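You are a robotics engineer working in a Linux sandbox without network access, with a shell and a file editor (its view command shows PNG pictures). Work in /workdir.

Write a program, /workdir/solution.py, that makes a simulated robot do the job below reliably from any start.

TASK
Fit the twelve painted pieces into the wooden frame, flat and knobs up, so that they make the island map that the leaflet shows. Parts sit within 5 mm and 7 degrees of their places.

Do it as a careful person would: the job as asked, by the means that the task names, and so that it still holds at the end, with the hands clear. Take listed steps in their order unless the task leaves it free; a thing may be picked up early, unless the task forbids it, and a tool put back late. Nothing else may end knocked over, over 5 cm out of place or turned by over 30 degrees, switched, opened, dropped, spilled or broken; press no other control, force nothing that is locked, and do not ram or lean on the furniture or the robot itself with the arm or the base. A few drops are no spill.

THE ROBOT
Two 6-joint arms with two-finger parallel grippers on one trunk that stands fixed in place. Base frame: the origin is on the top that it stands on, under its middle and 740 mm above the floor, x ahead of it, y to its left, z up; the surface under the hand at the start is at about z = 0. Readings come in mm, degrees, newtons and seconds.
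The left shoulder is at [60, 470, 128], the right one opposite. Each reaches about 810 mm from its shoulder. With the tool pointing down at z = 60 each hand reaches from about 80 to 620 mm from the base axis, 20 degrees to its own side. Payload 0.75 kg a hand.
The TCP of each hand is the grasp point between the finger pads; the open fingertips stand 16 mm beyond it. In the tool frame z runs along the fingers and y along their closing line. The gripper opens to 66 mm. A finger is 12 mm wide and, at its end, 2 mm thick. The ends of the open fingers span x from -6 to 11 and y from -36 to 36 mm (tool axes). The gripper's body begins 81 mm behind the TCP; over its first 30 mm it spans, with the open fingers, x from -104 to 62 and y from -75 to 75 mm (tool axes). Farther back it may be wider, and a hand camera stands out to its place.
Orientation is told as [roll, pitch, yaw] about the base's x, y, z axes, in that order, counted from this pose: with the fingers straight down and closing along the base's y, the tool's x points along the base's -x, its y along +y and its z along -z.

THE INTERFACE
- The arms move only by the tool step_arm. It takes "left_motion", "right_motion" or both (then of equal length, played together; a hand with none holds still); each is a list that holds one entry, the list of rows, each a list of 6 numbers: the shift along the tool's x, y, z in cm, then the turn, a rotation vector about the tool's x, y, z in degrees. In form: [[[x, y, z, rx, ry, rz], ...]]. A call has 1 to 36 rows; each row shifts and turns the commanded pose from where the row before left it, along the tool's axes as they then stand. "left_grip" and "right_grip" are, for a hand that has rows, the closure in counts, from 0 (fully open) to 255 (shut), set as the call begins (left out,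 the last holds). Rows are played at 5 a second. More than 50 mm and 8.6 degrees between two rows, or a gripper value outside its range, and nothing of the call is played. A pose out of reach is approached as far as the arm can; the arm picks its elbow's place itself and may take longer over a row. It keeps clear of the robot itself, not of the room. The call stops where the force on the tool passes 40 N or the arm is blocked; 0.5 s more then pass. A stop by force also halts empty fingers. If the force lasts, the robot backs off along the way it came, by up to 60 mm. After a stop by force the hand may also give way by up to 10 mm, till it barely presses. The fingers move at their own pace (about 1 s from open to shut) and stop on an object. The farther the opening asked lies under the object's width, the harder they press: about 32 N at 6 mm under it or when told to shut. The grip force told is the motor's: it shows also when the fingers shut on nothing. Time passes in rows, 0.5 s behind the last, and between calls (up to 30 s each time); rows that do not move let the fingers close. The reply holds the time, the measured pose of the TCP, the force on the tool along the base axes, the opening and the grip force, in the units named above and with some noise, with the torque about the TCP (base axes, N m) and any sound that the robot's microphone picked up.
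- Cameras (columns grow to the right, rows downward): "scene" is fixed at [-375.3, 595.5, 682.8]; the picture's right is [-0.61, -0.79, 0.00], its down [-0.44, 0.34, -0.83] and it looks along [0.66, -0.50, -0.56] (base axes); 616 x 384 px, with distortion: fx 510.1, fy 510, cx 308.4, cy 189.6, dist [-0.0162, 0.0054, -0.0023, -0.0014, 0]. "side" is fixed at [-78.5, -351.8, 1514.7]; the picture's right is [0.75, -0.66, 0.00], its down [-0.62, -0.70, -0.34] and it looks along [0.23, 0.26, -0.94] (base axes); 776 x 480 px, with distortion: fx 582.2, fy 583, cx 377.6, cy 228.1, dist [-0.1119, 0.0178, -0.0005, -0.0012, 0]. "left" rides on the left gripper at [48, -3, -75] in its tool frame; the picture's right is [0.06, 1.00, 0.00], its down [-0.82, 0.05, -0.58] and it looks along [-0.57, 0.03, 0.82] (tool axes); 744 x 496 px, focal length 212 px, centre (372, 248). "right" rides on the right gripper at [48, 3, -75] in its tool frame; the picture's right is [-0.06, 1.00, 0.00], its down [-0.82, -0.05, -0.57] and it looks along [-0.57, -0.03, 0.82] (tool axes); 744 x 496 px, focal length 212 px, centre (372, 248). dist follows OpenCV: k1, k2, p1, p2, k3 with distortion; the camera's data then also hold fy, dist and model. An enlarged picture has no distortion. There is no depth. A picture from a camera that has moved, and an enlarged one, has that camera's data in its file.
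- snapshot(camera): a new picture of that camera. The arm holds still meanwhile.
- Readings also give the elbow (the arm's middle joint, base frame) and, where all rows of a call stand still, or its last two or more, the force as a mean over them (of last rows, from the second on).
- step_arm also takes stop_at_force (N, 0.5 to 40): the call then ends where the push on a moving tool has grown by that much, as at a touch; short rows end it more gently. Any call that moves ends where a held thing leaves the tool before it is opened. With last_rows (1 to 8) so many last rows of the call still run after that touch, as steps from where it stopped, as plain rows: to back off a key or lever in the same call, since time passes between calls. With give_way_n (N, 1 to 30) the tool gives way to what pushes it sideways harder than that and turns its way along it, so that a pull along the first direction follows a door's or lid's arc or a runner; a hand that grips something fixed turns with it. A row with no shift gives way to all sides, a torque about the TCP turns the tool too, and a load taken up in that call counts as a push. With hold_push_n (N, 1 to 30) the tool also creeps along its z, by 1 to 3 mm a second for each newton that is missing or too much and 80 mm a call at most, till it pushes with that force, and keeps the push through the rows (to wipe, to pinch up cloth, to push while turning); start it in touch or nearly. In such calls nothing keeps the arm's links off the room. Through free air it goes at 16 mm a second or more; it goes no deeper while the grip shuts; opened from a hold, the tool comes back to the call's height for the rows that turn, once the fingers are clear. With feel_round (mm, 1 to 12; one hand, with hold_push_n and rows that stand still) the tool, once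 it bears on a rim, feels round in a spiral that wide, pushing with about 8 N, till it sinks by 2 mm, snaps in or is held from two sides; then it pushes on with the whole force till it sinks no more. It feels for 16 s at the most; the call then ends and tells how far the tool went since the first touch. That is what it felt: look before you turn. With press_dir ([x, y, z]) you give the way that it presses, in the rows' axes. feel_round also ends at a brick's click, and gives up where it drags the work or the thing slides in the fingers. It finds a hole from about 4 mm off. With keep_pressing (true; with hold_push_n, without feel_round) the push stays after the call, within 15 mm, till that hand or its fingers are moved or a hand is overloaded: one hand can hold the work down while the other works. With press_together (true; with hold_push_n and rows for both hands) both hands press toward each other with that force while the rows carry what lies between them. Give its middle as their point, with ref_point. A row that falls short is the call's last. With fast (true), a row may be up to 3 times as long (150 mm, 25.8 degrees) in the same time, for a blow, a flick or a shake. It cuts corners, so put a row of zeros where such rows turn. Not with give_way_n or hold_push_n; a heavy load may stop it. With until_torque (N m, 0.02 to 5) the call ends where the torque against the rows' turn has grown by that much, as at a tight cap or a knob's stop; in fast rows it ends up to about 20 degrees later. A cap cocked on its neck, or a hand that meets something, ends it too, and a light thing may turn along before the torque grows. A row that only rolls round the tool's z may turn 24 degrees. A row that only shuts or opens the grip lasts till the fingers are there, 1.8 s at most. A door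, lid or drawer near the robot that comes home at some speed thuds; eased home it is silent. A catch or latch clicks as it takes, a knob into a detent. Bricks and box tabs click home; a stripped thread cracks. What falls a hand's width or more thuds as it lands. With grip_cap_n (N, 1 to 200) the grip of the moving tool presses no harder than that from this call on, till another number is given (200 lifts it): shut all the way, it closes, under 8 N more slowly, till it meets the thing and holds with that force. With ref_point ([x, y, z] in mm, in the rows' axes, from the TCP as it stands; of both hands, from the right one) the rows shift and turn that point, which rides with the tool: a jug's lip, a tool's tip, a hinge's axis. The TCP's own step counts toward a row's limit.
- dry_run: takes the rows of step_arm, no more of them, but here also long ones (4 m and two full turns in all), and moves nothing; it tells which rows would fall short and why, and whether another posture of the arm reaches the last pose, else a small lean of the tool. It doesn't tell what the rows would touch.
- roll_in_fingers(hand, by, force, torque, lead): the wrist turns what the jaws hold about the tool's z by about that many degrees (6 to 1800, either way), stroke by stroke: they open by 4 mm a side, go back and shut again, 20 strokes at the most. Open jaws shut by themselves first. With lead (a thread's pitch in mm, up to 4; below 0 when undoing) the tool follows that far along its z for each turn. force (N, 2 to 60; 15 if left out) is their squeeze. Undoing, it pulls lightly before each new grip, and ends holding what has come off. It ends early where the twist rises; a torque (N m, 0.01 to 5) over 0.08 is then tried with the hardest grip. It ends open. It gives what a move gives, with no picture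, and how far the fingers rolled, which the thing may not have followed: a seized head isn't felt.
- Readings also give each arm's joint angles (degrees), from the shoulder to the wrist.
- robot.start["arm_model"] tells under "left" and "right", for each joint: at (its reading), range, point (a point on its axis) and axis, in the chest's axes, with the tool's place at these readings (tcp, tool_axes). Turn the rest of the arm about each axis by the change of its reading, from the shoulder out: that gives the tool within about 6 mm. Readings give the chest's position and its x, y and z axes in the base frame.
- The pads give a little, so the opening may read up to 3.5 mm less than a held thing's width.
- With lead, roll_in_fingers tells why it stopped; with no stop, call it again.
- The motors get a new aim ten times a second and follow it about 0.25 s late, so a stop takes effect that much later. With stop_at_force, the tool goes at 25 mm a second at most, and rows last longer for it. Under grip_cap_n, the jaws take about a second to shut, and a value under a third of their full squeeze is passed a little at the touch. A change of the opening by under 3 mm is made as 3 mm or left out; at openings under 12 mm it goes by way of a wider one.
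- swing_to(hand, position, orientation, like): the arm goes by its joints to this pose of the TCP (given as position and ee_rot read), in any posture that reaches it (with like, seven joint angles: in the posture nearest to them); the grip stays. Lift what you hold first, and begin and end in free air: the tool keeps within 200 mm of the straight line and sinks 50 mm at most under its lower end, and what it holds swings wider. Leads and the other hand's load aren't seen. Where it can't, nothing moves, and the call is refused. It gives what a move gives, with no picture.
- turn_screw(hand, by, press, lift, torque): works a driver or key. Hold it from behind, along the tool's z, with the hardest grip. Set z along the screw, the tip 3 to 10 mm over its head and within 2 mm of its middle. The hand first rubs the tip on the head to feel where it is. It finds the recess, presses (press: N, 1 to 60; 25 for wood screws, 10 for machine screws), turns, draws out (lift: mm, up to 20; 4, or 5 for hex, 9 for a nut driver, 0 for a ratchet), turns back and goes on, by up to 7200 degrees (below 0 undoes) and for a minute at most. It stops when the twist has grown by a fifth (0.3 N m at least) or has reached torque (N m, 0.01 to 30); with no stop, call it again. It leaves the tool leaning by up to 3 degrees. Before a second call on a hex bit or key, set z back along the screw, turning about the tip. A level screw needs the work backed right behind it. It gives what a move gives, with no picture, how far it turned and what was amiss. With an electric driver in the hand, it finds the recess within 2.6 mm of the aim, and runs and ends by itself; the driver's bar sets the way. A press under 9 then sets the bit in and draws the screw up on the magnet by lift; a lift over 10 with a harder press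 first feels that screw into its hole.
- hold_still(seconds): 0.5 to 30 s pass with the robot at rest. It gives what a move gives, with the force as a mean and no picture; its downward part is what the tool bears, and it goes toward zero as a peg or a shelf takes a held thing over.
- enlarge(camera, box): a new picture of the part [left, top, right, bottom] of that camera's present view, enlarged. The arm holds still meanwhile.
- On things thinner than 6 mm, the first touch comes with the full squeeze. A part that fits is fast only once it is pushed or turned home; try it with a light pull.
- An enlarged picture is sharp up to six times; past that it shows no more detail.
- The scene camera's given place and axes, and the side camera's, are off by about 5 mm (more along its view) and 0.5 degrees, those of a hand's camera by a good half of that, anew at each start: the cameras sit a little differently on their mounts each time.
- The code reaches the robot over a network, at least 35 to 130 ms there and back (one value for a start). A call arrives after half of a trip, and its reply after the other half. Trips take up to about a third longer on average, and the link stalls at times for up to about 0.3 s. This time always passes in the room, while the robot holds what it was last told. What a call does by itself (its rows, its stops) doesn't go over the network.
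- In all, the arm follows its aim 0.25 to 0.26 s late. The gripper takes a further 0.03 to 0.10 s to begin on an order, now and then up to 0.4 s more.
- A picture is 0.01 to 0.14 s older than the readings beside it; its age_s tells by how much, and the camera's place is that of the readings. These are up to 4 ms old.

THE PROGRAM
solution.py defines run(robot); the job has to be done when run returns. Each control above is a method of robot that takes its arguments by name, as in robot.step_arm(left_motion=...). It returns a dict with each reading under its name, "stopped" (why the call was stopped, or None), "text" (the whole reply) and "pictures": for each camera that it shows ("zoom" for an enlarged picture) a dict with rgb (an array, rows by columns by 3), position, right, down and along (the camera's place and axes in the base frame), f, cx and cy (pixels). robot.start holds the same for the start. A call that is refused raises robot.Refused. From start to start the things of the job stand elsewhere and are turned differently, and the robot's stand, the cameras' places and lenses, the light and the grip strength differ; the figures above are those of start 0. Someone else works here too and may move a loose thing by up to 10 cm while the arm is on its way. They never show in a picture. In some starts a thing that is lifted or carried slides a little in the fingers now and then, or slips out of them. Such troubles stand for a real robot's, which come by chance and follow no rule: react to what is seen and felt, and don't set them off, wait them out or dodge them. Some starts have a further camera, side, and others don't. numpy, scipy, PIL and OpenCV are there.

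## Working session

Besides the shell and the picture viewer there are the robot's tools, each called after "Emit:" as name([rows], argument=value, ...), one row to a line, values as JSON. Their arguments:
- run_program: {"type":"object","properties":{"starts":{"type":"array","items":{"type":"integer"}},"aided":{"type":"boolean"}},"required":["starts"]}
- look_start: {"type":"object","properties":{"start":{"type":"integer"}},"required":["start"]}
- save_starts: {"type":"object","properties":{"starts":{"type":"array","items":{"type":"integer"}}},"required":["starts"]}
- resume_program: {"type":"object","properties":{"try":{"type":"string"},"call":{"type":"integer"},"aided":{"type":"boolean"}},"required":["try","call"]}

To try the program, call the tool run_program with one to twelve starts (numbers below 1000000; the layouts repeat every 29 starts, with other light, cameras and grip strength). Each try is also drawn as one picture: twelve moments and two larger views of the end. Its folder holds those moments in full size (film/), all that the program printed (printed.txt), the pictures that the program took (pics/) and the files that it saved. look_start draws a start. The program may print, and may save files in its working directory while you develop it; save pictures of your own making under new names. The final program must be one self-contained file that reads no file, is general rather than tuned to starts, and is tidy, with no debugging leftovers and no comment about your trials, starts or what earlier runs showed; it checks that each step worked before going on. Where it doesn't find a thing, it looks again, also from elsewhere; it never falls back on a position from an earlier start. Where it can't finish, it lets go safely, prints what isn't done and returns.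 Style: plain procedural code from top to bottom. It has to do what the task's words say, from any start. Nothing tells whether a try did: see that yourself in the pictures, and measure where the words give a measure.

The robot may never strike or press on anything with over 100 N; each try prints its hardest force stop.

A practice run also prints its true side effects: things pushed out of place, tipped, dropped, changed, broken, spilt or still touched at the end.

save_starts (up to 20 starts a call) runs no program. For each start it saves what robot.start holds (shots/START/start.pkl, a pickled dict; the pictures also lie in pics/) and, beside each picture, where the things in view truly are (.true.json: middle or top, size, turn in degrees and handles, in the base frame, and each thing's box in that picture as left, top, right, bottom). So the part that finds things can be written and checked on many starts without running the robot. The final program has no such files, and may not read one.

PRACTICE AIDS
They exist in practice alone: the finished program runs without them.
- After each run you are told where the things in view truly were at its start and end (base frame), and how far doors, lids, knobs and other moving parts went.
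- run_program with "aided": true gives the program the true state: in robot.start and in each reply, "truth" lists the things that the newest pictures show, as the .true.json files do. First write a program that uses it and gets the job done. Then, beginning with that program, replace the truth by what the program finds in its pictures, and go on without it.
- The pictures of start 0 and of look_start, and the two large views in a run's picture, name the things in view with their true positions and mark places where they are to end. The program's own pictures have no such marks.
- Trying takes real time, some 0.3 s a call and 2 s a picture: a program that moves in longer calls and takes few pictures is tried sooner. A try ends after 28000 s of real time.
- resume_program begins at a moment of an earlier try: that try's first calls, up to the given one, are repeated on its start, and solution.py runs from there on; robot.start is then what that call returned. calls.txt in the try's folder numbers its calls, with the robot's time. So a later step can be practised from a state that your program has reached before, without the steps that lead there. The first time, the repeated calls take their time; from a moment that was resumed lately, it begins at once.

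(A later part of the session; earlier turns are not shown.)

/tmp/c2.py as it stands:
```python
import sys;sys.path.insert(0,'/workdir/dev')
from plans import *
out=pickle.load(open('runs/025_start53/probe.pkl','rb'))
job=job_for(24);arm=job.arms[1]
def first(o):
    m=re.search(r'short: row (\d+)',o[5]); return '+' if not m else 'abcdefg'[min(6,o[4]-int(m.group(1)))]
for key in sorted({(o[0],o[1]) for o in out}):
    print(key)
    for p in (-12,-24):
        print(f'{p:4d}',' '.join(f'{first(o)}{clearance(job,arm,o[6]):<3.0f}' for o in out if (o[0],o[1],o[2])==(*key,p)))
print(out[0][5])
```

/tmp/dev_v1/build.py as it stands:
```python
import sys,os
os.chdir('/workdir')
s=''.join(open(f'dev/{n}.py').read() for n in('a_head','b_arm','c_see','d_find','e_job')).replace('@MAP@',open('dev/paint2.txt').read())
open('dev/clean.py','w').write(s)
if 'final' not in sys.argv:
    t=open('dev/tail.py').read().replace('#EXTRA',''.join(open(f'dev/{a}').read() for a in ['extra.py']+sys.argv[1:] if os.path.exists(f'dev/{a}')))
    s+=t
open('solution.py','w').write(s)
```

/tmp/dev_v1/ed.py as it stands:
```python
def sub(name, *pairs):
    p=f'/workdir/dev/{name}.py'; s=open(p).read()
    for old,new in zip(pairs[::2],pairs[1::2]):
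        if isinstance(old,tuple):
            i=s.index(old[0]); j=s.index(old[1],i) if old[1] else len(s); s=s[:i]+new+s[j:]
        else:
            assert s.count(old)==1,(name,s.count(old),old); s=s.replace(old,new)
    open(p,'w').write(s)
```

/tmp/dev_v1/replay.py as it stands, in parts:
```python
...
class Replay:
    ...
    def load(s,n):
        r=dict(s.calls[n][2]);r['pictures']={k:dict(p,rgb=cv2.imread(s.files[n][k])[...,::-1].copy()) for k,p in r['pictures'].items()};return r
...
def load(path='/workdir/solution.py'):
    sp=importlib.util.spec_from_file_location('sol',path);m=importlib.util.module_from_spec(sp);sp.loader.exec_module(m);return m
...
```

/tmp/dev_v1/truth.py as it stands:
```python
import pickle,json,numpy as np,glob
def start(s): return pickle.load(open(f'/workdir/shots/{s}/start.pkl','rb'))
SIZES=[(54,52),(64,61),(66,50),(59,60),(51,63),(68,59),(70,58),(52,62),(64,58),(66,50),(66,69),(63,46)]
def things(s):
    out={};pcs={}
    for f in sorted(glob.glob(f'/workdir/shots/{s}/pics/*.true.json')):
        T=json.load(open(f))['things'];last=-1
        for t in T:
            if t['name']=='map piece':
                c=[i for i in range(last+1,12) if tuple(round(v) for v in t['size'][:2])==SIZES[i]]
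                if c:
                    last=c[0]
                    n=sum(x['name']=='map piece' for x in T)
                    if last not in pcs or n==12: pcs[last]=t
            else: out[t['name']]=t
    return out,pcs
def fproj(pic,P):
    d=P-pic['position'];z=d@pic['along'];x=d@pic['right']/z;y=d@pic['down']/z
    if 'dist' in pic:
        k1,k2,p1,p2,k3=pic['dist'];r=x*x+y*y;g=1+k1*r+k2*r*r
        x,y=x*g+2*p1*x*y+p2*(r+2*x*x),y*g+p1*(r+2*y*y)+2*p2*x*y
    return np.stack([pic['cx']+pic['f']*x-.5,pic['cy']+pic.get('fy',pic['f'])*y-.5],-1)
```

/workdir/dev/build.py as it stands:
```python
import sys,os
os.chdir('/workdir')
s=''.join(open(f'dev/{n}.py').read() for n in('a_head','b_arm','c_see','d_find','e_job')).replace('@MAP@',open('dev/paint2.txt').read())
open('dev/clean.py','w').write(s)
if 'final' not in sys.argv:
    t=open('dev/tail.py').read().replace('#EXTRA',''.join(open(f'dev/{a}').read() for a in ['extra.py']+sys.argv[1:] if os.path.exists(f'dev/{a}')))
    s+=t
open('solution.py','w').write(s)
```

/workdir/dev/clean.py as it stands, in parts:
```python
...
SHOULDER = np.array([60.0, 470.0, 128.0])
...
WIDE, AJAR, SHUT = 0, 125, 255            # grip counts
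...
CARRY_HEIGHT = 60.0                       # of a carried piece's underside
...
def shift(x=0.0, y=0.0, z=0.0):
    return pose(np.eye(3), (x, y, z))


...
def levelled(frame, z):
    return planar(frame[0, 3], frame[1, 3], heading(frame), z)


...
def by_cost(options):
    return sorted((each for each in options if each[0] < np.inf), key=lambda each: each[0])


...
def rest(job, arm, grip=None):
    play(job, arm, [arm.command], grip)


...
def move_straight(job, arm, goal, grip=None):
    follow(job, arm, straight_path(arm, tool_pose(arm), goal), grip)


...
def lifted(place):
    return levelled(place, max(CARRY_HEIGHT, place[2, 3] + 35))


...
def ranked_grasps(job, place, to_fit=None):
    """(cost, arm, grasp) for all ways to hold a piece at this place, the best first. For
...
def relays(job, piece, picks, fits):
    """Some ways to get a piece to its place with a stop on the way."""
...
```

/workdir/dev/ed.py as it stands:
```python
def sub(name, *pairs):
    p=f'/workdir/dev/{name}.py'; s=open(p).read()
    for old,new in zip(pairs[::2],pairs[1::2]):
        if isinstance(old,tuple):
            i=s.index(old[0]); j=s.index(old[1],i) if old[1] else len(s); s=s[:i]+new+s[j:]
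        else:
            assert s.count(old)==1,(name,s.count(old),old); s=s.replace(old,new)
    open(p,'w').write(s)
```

Emit:
run_program(starts=[53])

```text
start 53: the program ran to its end; ended at 19 s after 178 calls; force stops 0; side effects: none; picture: runs/025_start53/film.png
truly, at the start (base frame, mm): map piece middle [402.0, -208.0, 14.0], turned -124.0 degrees; map piece middle [282.0, 333.0, 14.0], turned 111.0 degrees; map piece middle [189.0, -467.0, 14.0], turned 76.0 degrees; map piece middle [392.0, 203.0, 14.0], turned -16.0 degrees; map piece middle [515.0, -297.0, 14.0], turned -32.0 degrees; map piece middle [266.0, 477.0, 14.0], turned 170.0 degrees; map piece middle [213.0, 188.0, 14.0], turned 82.0 degrees; map piece middle [487.0, -415.0, 14.0], turned -48.0 degrees; map piece middle [149.0, -135.0, 14.0], turned -89.0 degrees; map piece middle [561.0, 332.0, 14.0], turned -121.0 degrees; map piece middle [411.0, 313.0, 14.0], turned -111.0 degrees; map piece middle [236.0, -240.0, 14.0], turned 173.0 degrees; puzzle frame middle [357.0, -10.0, 12.0], turned -90.0 degrees; map puzzle leaflet middle [604.0, 25.0, 133.0], turned -90.0 degrees
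truly, at the end (base frame, mm): map piece middle [402.0, -208.0, 14.0], turned -124.0 degrees; map piece middle [282.0, 333.0, 14.0], turned 111.0 degrees; map piece middle [189.0, -467.0, 14.0], turned 76.0 degrees; map piece middle [392.0, 203.0, 14.0], turned -16.0 degrees; map piece middle [515.0, -297.0, 14.0], turned -32.0 degrees; map piece middle [266.0, 477.0, 14.0], turned 170.0 degrees; map piece middle [213.0, 188.0, 14.0], turned 82.0 degrees; map piece middle [487.0, -415.0, 14.0], turned -48.0 degrees; map piece middle [149.0, -135.0, 14.0], turned -89.0 degrees; map piece middle [561.0, 332.0, 14.0], turned -121.0 degrees; map piece middle [411.0, 313.0, 14.0], turned -111.0 degrees; map piece middle [236.0, -240.0, 14.0], turned 173.0 degrees; model tree middle [337.0, 788.0, 22.0], turned -90.0 degrees; model tree middle [277.0, 788.0, 22.0], turned -90.0 degrees; model tree middle [397.0, 788.0, 22.0], turned -90.0 degrees; model tree middle [457.0, 788.0, 22.0], turned -90.0 degrees
```

```bash
cd /workdir && python3 /tmp/c2.py
```

```text
(110, 0)
 -12 c-19 c-21 c-24 c-26 b-28 b-28 b-28 b-27 b-25 b-27 b-28 b-28 b-28 c-26 c-24 c-21 c-19
 -24 c-8  c-9  c-10 b-10 b-10 b-10 b-9  b-7  b-6  b-7  b-9  b-10 b-10 b-10 c-10 c-9  c-8 
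(116, 0)
 -12 c-14 c-15 c-18 b-20 b-22 b-22 b-22 b-21 b-19 b-21 b-22 b-22 b-22 b-20 c-18 c-15 c-14
 -24 c-2  c-3  b-4  b-4  b-4  b-4  b-3  b-1  b0   b-1  b-3  b-4  b-4  b-4  b-4  c-3  c-2 
(122, 0)
 -12 c-9  c-9  c-12 b-14 b-16 b-16 b-16 a-15 a-13 a-15 b-16 b-16 b-16 b-14 c-12 c-9  c-9 
 -24 c4   c3   b2   b2   b2   b2   b3   +5   +6   +5   b3   b2   b2   b2   b2   b3   c4  
(122.01, 0)
 -12 b-9  b-9  b-12 b-14 b-16 b-16 b-16 a-15 a-13 a-15 b-16 b-16 b-16 b-14 b-12 b-9  b-9 
 -24 b4   b3   b2   b2   b2   b2   +3   +5   +6   +5   +3   +2   b2   b2   b2   b3   b4  
(122.02, 0)
 -12 c-9  c-9  c-12 b-14 b-16 b-16 b-16 a-15 a-13 a-15 b-16 b-16 b-16 b-14 c-12 c-9  c-9 
 -24 c4   c3   b2   b2   b2   b2   b3   +5   +6   +5   b3   b2   b2   b2   b2   b3   c4  
right hand would fall short: row 12, 13, 14 (row 12: the arm would meet the robot's body; short by 18.0 mm and 0.0 degrees; no clear posture reaches the last pose from here)
```

```bash
cd /workdir && cat > /tmp/e8.py <<'EOF'
import sys; sys.path.insert(0,'/workdir/dev')
from ed import sub
sub('b_arm', 'norm(near[:, :2], axis=1) - 90', 'norm(near[:, :2], axis=1) - 76')
sub('e_job', 'range(0, 360, 12)]', 'range(0, 360, 10)]',
'''    return levelled(place, max(CARRY_HEIGHT, place[2, 3] + 35))
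''', '''    """Where a piece is carried above this place; at the foot of an arm, a little farther out."""
    out = place[:2, 3] - SHOULDER[:2] * (1, np.sign(place[1, 3]))
    aside = out * max(160 / norm(out) - 1, 0)
    return shift(*aside) @ levelled(place, max(CARRY_HEIGHT, place[2, 3] + 35))
''',
'''    picks, fits = (each[:42:len(each[:42]) // 15 + 1] for each in (picks, fits))
''', '',
'''    yield from by_cost(direct[len(easy):] + relays(job, piece, ranked_grasps(job, piece.pose), fits))
''', '''    picks, fits = ranked_grasps(job, piece.pose)[:45], fits[:45]
    for first in range(3):
        some = relays(job, piece, picks[first::3], fits[::len(fits) // 16 + 1])
        yield from by_cost(direct[len(easy):] + some)
''',
'''    place, arm.piece = tool @ arm.hold, None
    rest(job, arm, AJAR)
    move_straight(job, arm, shift(z=lifted(place)[2, 3] - place[2, 3]) @ tool)
''', '''    place, arm.piece = tool @ arm.hold, None
    rest(job, arm, AJAR)
    move_straight(job, arm, shift(*(lifted(place) - place)[:3, 3]) @ tool)
''',
'draw them straight up', 'draw them up')
EOF
python3 /tmp/e8.py; python3 dev/build.py; (python3 dev/plans.py 24 26 9 17 13 12 6 16 2>&1 | cut -c1-200) & (python3 dev/plans.py 11 0 1 2 3 4 5 7 2>&1 | cut -c1-200); wait
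```

```text
24 [357 -10] 0R>L12 1L-12 2R-24 3L>R12 4R12>L 5L-12 6L>R12 7R 8L12 9L-12 11R 10L12 16s
26 [207 -60] 0R12 1L-12>R 2R 3R24 4R12 5L-12 6L24 7R 8R 9L12 11R 10L12 7s
9 [357 -60] 0R24 1L24 2R-24 3L>R 4L12 5L24 6L>R 7R 8R12 9L12 11R 10L>R 13s
17 [307 -10] 0R>L 1L12 2R-12>R12 3L>R 4R>L 5L-12 6L24 7R 8R12 9L 11R 10L12 15s
13 [357 -10] 0R>L12 1L12>L12 2R24 3L>R12 4R-12>L 5L12 6R12 7R 8R>L 9L-12 11R 10L12 17s
Traceback (most recent call last):
  File "/workdir/dev/plans.py", line 16, in <module>
    job=job_for(s);out=[];t0=time.time()
  File "/workdir/dev/plans.py", line 8, in job_for
    f=o['puzzle frame'];job.frame=planar(*f['centre'][:2],f['yaw']);l=o['map puzzle leaflet']
      ~^^^^^^^^^^^^^^^^
KeyError: 'puzzle frame'
11 [307 -60] 0R24 1L24 2R 3L>R 4R12 5L-12 6L>R 7R 8R12 9R-12 11R 10L>R 13s
0 [307 -60] 0R24 1R24 2R 3L>R 4R12 5L-12 6L>R 7R 8R12 9L12 11R 10L>R 13s
1 [357 -60] 0R24 1L>R12 2R12 3L>R 4R24 5L24 6R 7R 8R12 9L-12 11R 10L>R 14s
2 [307 -10] 0R>L 1L12 2R12 3L>R 4R>L 5L12 6L24 7R 8R12 9L-12 11R 10L12 13s
3 [357 -60] 0R24 1L24 2R12 3L>R 4R24 5L>R12 6R 7R 8R12 9L12 11R 10L>R 13s
4 [357 -10] 0R>L12 1L12 2R-12 3L>R12 4R>L 5L-12 6L24 7R 8L24 9L-12 11R 10L12 13s
5 [257 -10] 0R>L 1L-12 2R 3L>R 4R24 5L 6L12 7R 8L 9L 11R 10L12 11s
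7 [357 -60] 0R24 1R12 2R12 3L>R 4R24 5L24 6R 7R 8R12 9L12 11R 10L>R 10s
```

```bash
cd /workdir && f=runs/022_start31/verbose.txt; n=$(grep -n "next_step TROUBLE" $f | head -1 | cut -d: -f1); sed -n "$((n-18)),$((n+14))p" $f | cut -c1-170; echo; f=runs/022_start32/verbose.txt; n=$(grep -n "next_step TROUBLE" $f | head -1 | cut -d: -f1); sed -n "$((n-18)),$((n+14))p" $f | cut -c1-170; echo;  f=runs/022_start52/verbose.txt; n=$(grep -n "next_step TROUBLE" $f | head -1 | cut -d: -f1); sed -n "$((n-18)),$((n+14))p" $f | cut -c1-170
```

```text
[319 332s]   fit_piece 2 (array([367.45, -33.56,  19.53, -89.85,   0.11]), 377, 0.98)
[319 332s] hold 11.9 [-0.21 -0.11  0.01  0.2   0.03 -0.27]
[319 333s] tray [309.32 -10.71   0.27 -90.04   0.1 ]
[319 333s] piece in tray [ 2.01 -1.86  3.34  0.19  0.2 ]
[319 333s] dipped 14
[323 335s] settle True 4 0.35 [ 0.3  -0.13 -0.    0.1   0.36 -0.01] 0.44
[326 337s] sink 3 0.59 [-0.6, -2.5, 1.7]
[332 340s] tray [309.3   -9.98   0.01 -90.13   0.24]
[332 340s]   fit_piece 2 (array([370.19, -29.19,  16.04, -90.02,   0.1 ]), 371, 0.99)
[332 340s] lies_home 2 True [-1.64  0.98 -0.14  0.11  0.31] packed [-1.6  0.9]
[332 340s] seats [(0, [-0.1, 0.6, 0.1]), (1, [-1.0, 0.1, 0.1]), (2, [-1.6, 1.0, 0.0])]
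[335 345s] === plan 3 left (-48, 0) bend 0 [170.  20.   0.   0.   0.]
[340 348s]   fit_piece 3 (array([387.13, 203.54,   0.15,  -8.24,   0.2 ]), 148, 1.0)
[340 348s] fit_loose 3 [387.13 203.54   0.15  -8.24   0.2 ]
[340 348s] paint marks 261 148
[344 349s] settle True 3 1.0 [-0.58 -0.17  0.   -0.13 -0.05  0.02] -0.44
[346 350s] sink 2 0.09 [-3.2, 2.3, 1.2]
[351 353s] pick TROUBLE piece 4 of row 1 is not held by its knob
[351 353s] next_step TROUBLE piece 4 of row 1 is not held by its knob
[351 353s] ATTEMPT FAILED
[356 356s] match_frame 0.8 [309.  -9.   0. -90.   0.]
[356 356s] sight_frame (array([309.41, -10.46,  -0.08, -90.01,   0.17]), 1492, 0.91) [0.16 0.08 0.27 0.22 0.1  0.06]
[360 359s] cands 2
[361 360s]   fit_piece 3 (array([356.4 , 160.38,   0.01, -11.32,   0.04]), 409, 1.0)
[361 360s] fit_loose 3 [356.4  160.38   0.01 -11.32   0.04]
[366 363s] tray [309.82 -10.37  -0.14 -89.96   0.13]
[366 363s]   fit_piece 0 (array([366.58,  73.03,  16.4 , -89.96,   0.  ]), 261, 0.94)
[366 363s] lies_home 0 True [-0.67  0.41  0.73  0.    0.13] packed [-0.9  0.9]
[366 363s] seats [(0, [-0.7, 0.6, -0.0]), (1, [-1.7, -0.1, -0.0]), (2, [-1.6, 1.0, 0.0])]
[369 365s] tray [309.63 -10.61   0.02 -89.89   0.09]
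[369 365s]   fit_piece 1 (array([357.96,  23.31,  15.95, -89.95,   0.15]), 546, 1.0)
[369 365s] lies_home 1 True [-1.74  0.   -0.02 -0.06  0.23] packed [-1.2  0.9]
[369 365s] seats [(0, [-0.7, 0.7, -0.0]), (1, [-1.7, -0.0, -0.1]), (2, [-2.3, 0.7, -0.2])]

[442 406s] === plan 5 left (-24, -12) bend 0 [210.  60.   0. -90.   0.]
[447 409s]   fit_piece 5 (array([185.37, 346.71,   0.71, -31.76,   0.14]), 149, 0.94)
[447 409s] fit_loose 5 [185.37 346.71   0.71 -31.76   0.14]
[447 409s] paint marks 392 158
[449 410s] settle True 1 1.0 [ 0.71  0.48  0.    0.12 -0.09  0.47] 0.79
[452 410s] sink 3 0.12 [0.5, 0.3, 2.7]
[457 413s]   fit_piece 5 (array([184.96, 347.67,  59.44, -31.23,   0.12]), 595, 0.97)
[457 413s] hold 12.2 [ 0.76  0.12 -0.36  0.17  0.28 -0.44]
[462 417s]   fit_piece 5 (array([209.53,  60.05,  58.58, -90.02,   0.13]), 592, 0.97)
[462 417s] hold 12.2 [ 0.69  0.12 -0.33  0.17  0.41 -0.44]
[464 418s] settle True 1 1.5 [-0.23  0.55  0.    0.12 -0.14 -0.16] -1.14
[468 420s] sink 4 0.84 [-1.4, 3.9, 6.2]
[474 424s] === plan 5 right (156, 12) bend 70 None
[479 427s]   fit_piece 5 (array([209.63,  60.21,  -0.05, -89.85,   0.1 ]), 501, 0.91)
[479 427s] fit_loose 5 [209.63  60.21  -0.05 -89.85   0.1 ]
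[481 428s] settle True 1 1.0 [ 0.1   0.61  0.   -0.28 -0.    0.39] 0.3
[484 429s] sink 3 0.16 [-1.5, -4.3, 1.3]
[489 431s] pick TROUBLE piece 2 of row 2 is not held by its knob
[489 431s] next_step TROUBLE piece 2 of row 2 is not held by its knob
[489 431s] ATTEMPT FAILED
[496 436s] match_frame 0.55 [363. -57.   0. -90.   0.]
[496 437s] sight_frame (array([362.06, -57.17,  -0.47, -89.54,   0.06]), 1239, 0.86) [0.26 0.12 0.38 0.23 0.11 0.08]
[500 439s] cands 1
[501 440s]   fit_piece 5 (array([207.9 , 116.91,   0.61, -89.61,   0.02]), 530, 0.96)
[501 440s] fit_loose 5 [207.9  116.91   0.61 -89.61   0.02]
[506 443s] tray [361.94 -57.22   0.05 -89.48   0.11]
[506 443s]   fit_piece 0 (array([417.8 ,  26.61,  16.57, -89.53,   0.14]), 227, 0.94)
[506 443s] lies_home 0 True [-0.65  0.19  0.69 -0.05  0.04] packed [-0.9  0.9]
[506 443s] seats [(0, [-0.7, 0.5, -0.1]), (1, [-0.9, 0.5, 0.0]), (2, [-2.1, 0.1, -0.2]), (3, [0.3, -0.5, 0.1]), (4, [-0.8, 1.3, -0.0])]
[509 444s] tray [361.88 -57.14   0.08 -89.53   0.09]
[509 444s]   fit_piece 1 (array([410.63, -23.68,  16.08, -89.44,   0.16]), 520, 0.97)
[509 444s] lies_home 1 True [-0.98  0.61  0.09  0.09  0.24] packed [-1.2  0.9]
[509 444s] seats [(0, [-0.8, 0.6, -0.0]), (1, [-1.0, 0.6, 0.1]), (2, [-1.8, 0.6, 0.0]), (3, [0.2, -0.4, 0.1]), (4, [-0.8, 1.3, 0.0])]

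[213 282s]   fit_piece 0 (array([407.44,  75.26,  19.48, -89.05,   0.63]), 250, 1.0)
[213 282s] hold 12.2 [-0.67 -0.02 -0.05 -0.26 -0.07 -0.65]
[213 282s] tray [353.59  -6.05   0.06 -89.46   0.01]
[213 282s] piece in tray [ 1.85 -1.79  3.4   0.41  0.63]
[213 282s] dipped 12
[216 284s] settle True 3 0.35 [0.03 0.09 0.   0.06 0.08 0.15] -0.6
[217 284s] sink 1 0.37 [-5.5, 4.9, 1.4]
[223 287s] tray [353.52  -5.85   0.32 -89.4    0.08]
[223 287s]   fit_piece 0 (array([409.6 ,  78.28,  16.14, -89.54,   0.21]), 256, 0.97)
[223 287s] lies_home 0 True [-0.91  0.56 -0.32 -0.14  0.22] packed [-0.9  0.9]
[223 287s] seats [(0, [-1.0, 0.5, -0.1])]
[224 288s] === plan 1 left (48, 12) bend 59 None
[229 290s]   fit_piece 1 (array([353.12, 191.25,   0.46, -98.61,   0.05]), 123, 0.98)
[229 290s] fit_loose 1 [353.12 191.25   0.46 -98.61   0.05]
[229 290s] paint marks 431 125
[232 292s] settle True 2 1.0 [-0.77 -0.16  0.    0.2  -0.06  0.01] -0.36
[233 292s] sink 1 0.38 [-0.6, 2.2, 1.9]
[238 294s] pick TROUBLE piece 2 of row 1 is not held by its knob
[238 294s] next_step TROUBLE piece 2 of row 1 is not held by its knob
[238 294s] ATTEMPT FAILED
[243 297s] match_frame 0.76 [354.  -6.   0. -90.   0.]
[243 297s] sight_frame (array([353.92,  -6.16,  -0.07, -89.47,   0.04]), 1374, 0.89) [0.18 0.1  0.33 0.22 0.11 0.07]
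[247 300s] cands 1
[248 302s]   fit_piece 1 (array([365.68, 264.23,   0.29, -95.3 ,   0.02]), 551, 0.99)
[248 302s] fit_loose 1 [365.68 264.23   0.29 -95.3    0.02]
[253 305s] tray [353.58  -5.91  -0.1  -89.45   0.02]
[253 305s]   fit_piece 0 (array([409.18,  77.93,  16.53, -89.61,   0.11]), 256, 0.97)
[253 305s] lies_home 0 True [-0.65 -0.02  0.66 -0.16  0.1 ] packed [-0.9  0.9]
[253 305s] seats [(0, [-0.7, 0.1, -0.1])]
[254 305s] === plan 1 left (0, 12) bend 55 None
[259 309s]   fit_piece 1 (array([365.94, 264.5 ,   0.34, -95.33,   0.05]), 534, 0.96)
[259 309s] fit_loose 1 [365.94 264.5    0.34 -95.33   0.05]
[261 309s] settle True 1 1.0 [-0.58  0.15  0.   -0.08 -0.14  0.24] 1.06
```

```bash
cd /workdir && python3 - <<'EOF'
import pickle
for s,n,side in((31,351,'left'),(32,489,'right'),(52,238,'left')):
    c=pickle.load(open(f'runs/022_start{s}/calls.pkl','rb'))
    print(s,[(c[i][0][:4],c[i][2].get(side+'_finger_gap')) for i in range(n-6,n+1)])
EOF
f=runs/022_start51/verbose.txt; n=$(grep -n "next_step TROUBLE" $f | head -1 | cut -d: -f1); sed -n "$((n-22)),$((n+12))p" $f | cut -c1-170; echo; f=runs/022_start52/verbose.txt; n=$(grep -n "next_step TROUBLE" $f | tail -1 | cut -d: -f1); sed -n "$((n-22)),$((n+12))p" $f | cut -c1-170
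```

```text
31 [('step', 33.6), ('step', 33.6), ('step', 0.0), ('step', 0.0), ('step', 0.0), ('snap', None), ('enla', None)]
32 [('step', 34.0), ('step', 34.0), ('step', 0.0), ('step', 0.0), ('step', 0.0), ('snap', None), ('enla', None)]
52 [('step', 34.0), ('step', 34.0), ('step', 0.0), ('step', 0.0), ('step', 0.0), ('snap', None), ('enla', None)]
[698 580s] tray [354.91  -9.02  -0.04 -90.31   0.05]
[698 580s] piece in tray [-1.88 -4.24 17.96 -1.5   0.44]
[698 581s] entry [-1.6 -4.8  0.   0.   0. ] 2.52
[699 581s] settle True 1 0.8 [0.27 0.29 0.   0.49 0.3  0.09] 3.15
[702 583s]   fit_piece 7 (array([342.75, -91.61,  32.02, -90.5 ,   1.34]), 105, 0.94)
[702 583s] hold 12.2 [-2.73  1.34  0.32 -1.83 -1.33  0.51]
[702 584s] tray [354.93  -9.12   0.22 -90.33   0.02]
[702 584s] piece in tray [-2.57 -3.79 15.79 -0.18  1.32]
[702 584s] entry [-1.6 -5.   0.   0.   0. ] 2.52
[704 586s] sink 2 -0.23 [-1.5, -1.5, 1.6]
[707 587s]   fit_piece 7 (array([340.66, -93.29,  19.36, -90.38,   1.38]), 108, 0.97)
[707 587s] hold 12.2 [-2.63  1.34  0.25 -1.84 -1.57  0.44]
[707 587s] tray [354.73  -9.1    0.11 -90.31   0.02]
[707 587s] piece in tray [-0.86 -5.72  3.21 -0.07  1.37]
[707 587s] dipped 12
[711 589s] settle True 4 0.35 [ 0.2  -0.22  0.   -0.01  0.2   0.27] 0.56
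[715 591s] sink 4 2.36 [-4.9, -3.5, 9.5]
[721 595s] tray [354.85  -9.39   0.19 -90.29   0.05]
[721 595s]   fit_piece 7 (array([351.83, -93.1 ,  20.78, -90.23,   9.8 ]), 299, 0.97)
[721 595s] lies_home 7 False [-1.39  5.3   4.52  0.05  9.82] packed [0.9 1.8]
[721 595s] seats [(0, [-0.7, 1.0, 0.0]), (1, [-1.4, 0.9, -0.3]), (2, [-2.4, 0.8, -0.2]), (3, [0.5, -2.9, -0.6]), (4, [-0.8, 0.9, 0.2]), (5, [-1.8, 0.1, -0.2]), (6, [-2.3,
[721 595s] fit_in TROUBLE piece 4 of row 2 does not lie flat at its place
[721 595s] next_step TROUBLE piece 4 of row 2 does not lie flat at its place
[721 595s] ATTEMPT FAILED
[728 599s] match_frame 0.67 [354.  -9.   0. -90.   0.]
[728 599s] sight_frame (array([354.98,  -8.94,  -0.47, -90.23,   0.25]), 1376, 0.9) [0.19 0.11 0.34 0.23 0.11 0.07]
[731 601s] === plan 7 right (60, 0) bend 73 None
[736 604s]   fit_piece 7 (array([351.5 , -92.61,  20.48, -90.22,   9.78]), 297, 0.97)
[736 604s] fit_loose 7 [351.5  -92.61  20.48 -90.22   9.78]
[738 604s] settle True 1 1.0 [ 0.63 -0.62  0.    0.11 -0.41  0.01] -0.78
[739 604s] sink 1 0.5 [-3.4, -4.4, 0.4]
[744 608s]   fit_piece 7 (array([354.41, -93.85,  62.41, -89.93,   0.75]), 255, 0.98)
[744 608s] hold 10.9 [-0.53  0.09 -0.6   0.19 -0.57 -0.31]
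[749 610s]   fit_piece 7 (array([346.39, -93.43,  61.24, -90.39,   0.39]), 258, 0.99)
[749 610s] hold 10.9 [-0.55  0.1  -0.58  0.24 -0.55 -0.27]

[821 691s] tray [354.66  -5.73   0.14 -89.56   0.03]
[821 691s] piece in tray [-4.42  1.93 12.87 -0.05  1.01]
[821 691s] entry [-4.4  1.   0.   0.   0. ] 1.91
[823 693s] settle True 2 0.67 [ 0.15 -0.44  0.   -0.23  0.3   0.04] 1.37
[826 695s]   fit_piece 11 (array([297.1 , -80.02,  30.76, -89.61,   1.23]), 325, 0.99)
[826 695s] hold 10.9 [ 0.43 -0.26 -1.23 -0.81  0.47  0.46]
[826 695s] tray [354.8   -5.65   0.15 -89.57   0.06]
[826 695s] piece in tray [-6.17  1.62 14.61 -0.04  1.23]
[826 697s] entry [-4.8  1.   0.   0.   0. ] 1.92
[830 699s] sink 4 0.75 [-0.4, 1.0, 2.6]
[833 701s]   fit_piece 11 (array([296.34, -80.92,  20.33, -89.65,   0.24]), 327, 0.99)
[833 701s] hold 10.9 [ 0.47 -0.23 -1.25 -0.7   0.41  0.49]
[833 701s] tray [354.77  -5.64   0.38 -89.55   0.06]
[833 701s] piece in tray [-5.27  0.87  3.93 -0.1   0.23]
[833 701s] dipped 19
[837 703s] settle True 4 0.35 [-0.21 -0.13  0.    0.36 -0.43  0.11] 1.12
[841 706s] sink 4 0.75 [-3.3, -4.4, 3.3]
[847 709s] tray [354.47  -5.53   0.22 -89.52   0.05]
[847 709s]   fit_piece 11 (array([294.5 , -81.32,  16.5 , -89.56,   0.75]), 348, 1.0)
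[847 709s] lies_home 11 False [-4.8  -0.71  0.26 -0.04  0.7 ] packed [ 0.9 -0.9]
[847 709s] seats [(0, [-0.6, 0.8, 0.1]), (1, [-0.0, 0.8, -0.2]), (2, [-0.8, 0.9, 0.0]), (3, [0.4, 0.8, 0.0]), (4, [-0.1, 1.2, 0.1]), (5, [0.2, 1.3, -0.1]), (6, [-0.1, 1.8
[847 709s] fit_in TROUBLE piece 4 of row 3 does not lie flat at its place
[847 709s] next_step TROUBLE piece 4 of row 3 does not lie flat at its place
[847 709s] ATTEMPT FAILED
[854 714s] match_frame 0.76 [354.  -6.   0. -90.   0.]
[854 714s] sight_frame (array([354.24,  -5.82,  -0.34, -89.37,   0.27]), 1389, 0.89) [0.19 0.1  0.33 0.22 0.11 0.07]
[857 716s] === plan 11 right (-132, 0) bend 80 None
[862 723s]   fit_piece 11 (array([294.41, -81.73,  16.61, -89.58,   0.74]), 348, 1.0)
[862 723s] fit_loose 11 [294.41 -81.73  16.61 -89.58   0.74]
[864 723s] settle True 1 1.0 [-0.47  0.25  0.   -0.03 -0.13 -0.25] 1.37
[868 724s] sink 4 0.64 [0.4, 1.0, 3.7]
[873 728s]   fit_piece 11 (array([294.16, -81.34,  62.88, -89.88,   0.83]), 321, 1.0)
[873 728s] hold 10.9 [-0.28 -0.   -1.88  0.45  0.69  0.22]
[878 730s]   fit_piece 11 (array([295.53, -85.89,  60.73, -89.6 ,   0.29]), 321, 1.0)
[878 730s] hold 10.9 [-0.35  0.03 -1.85  0.53  0.87  0.22]
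```

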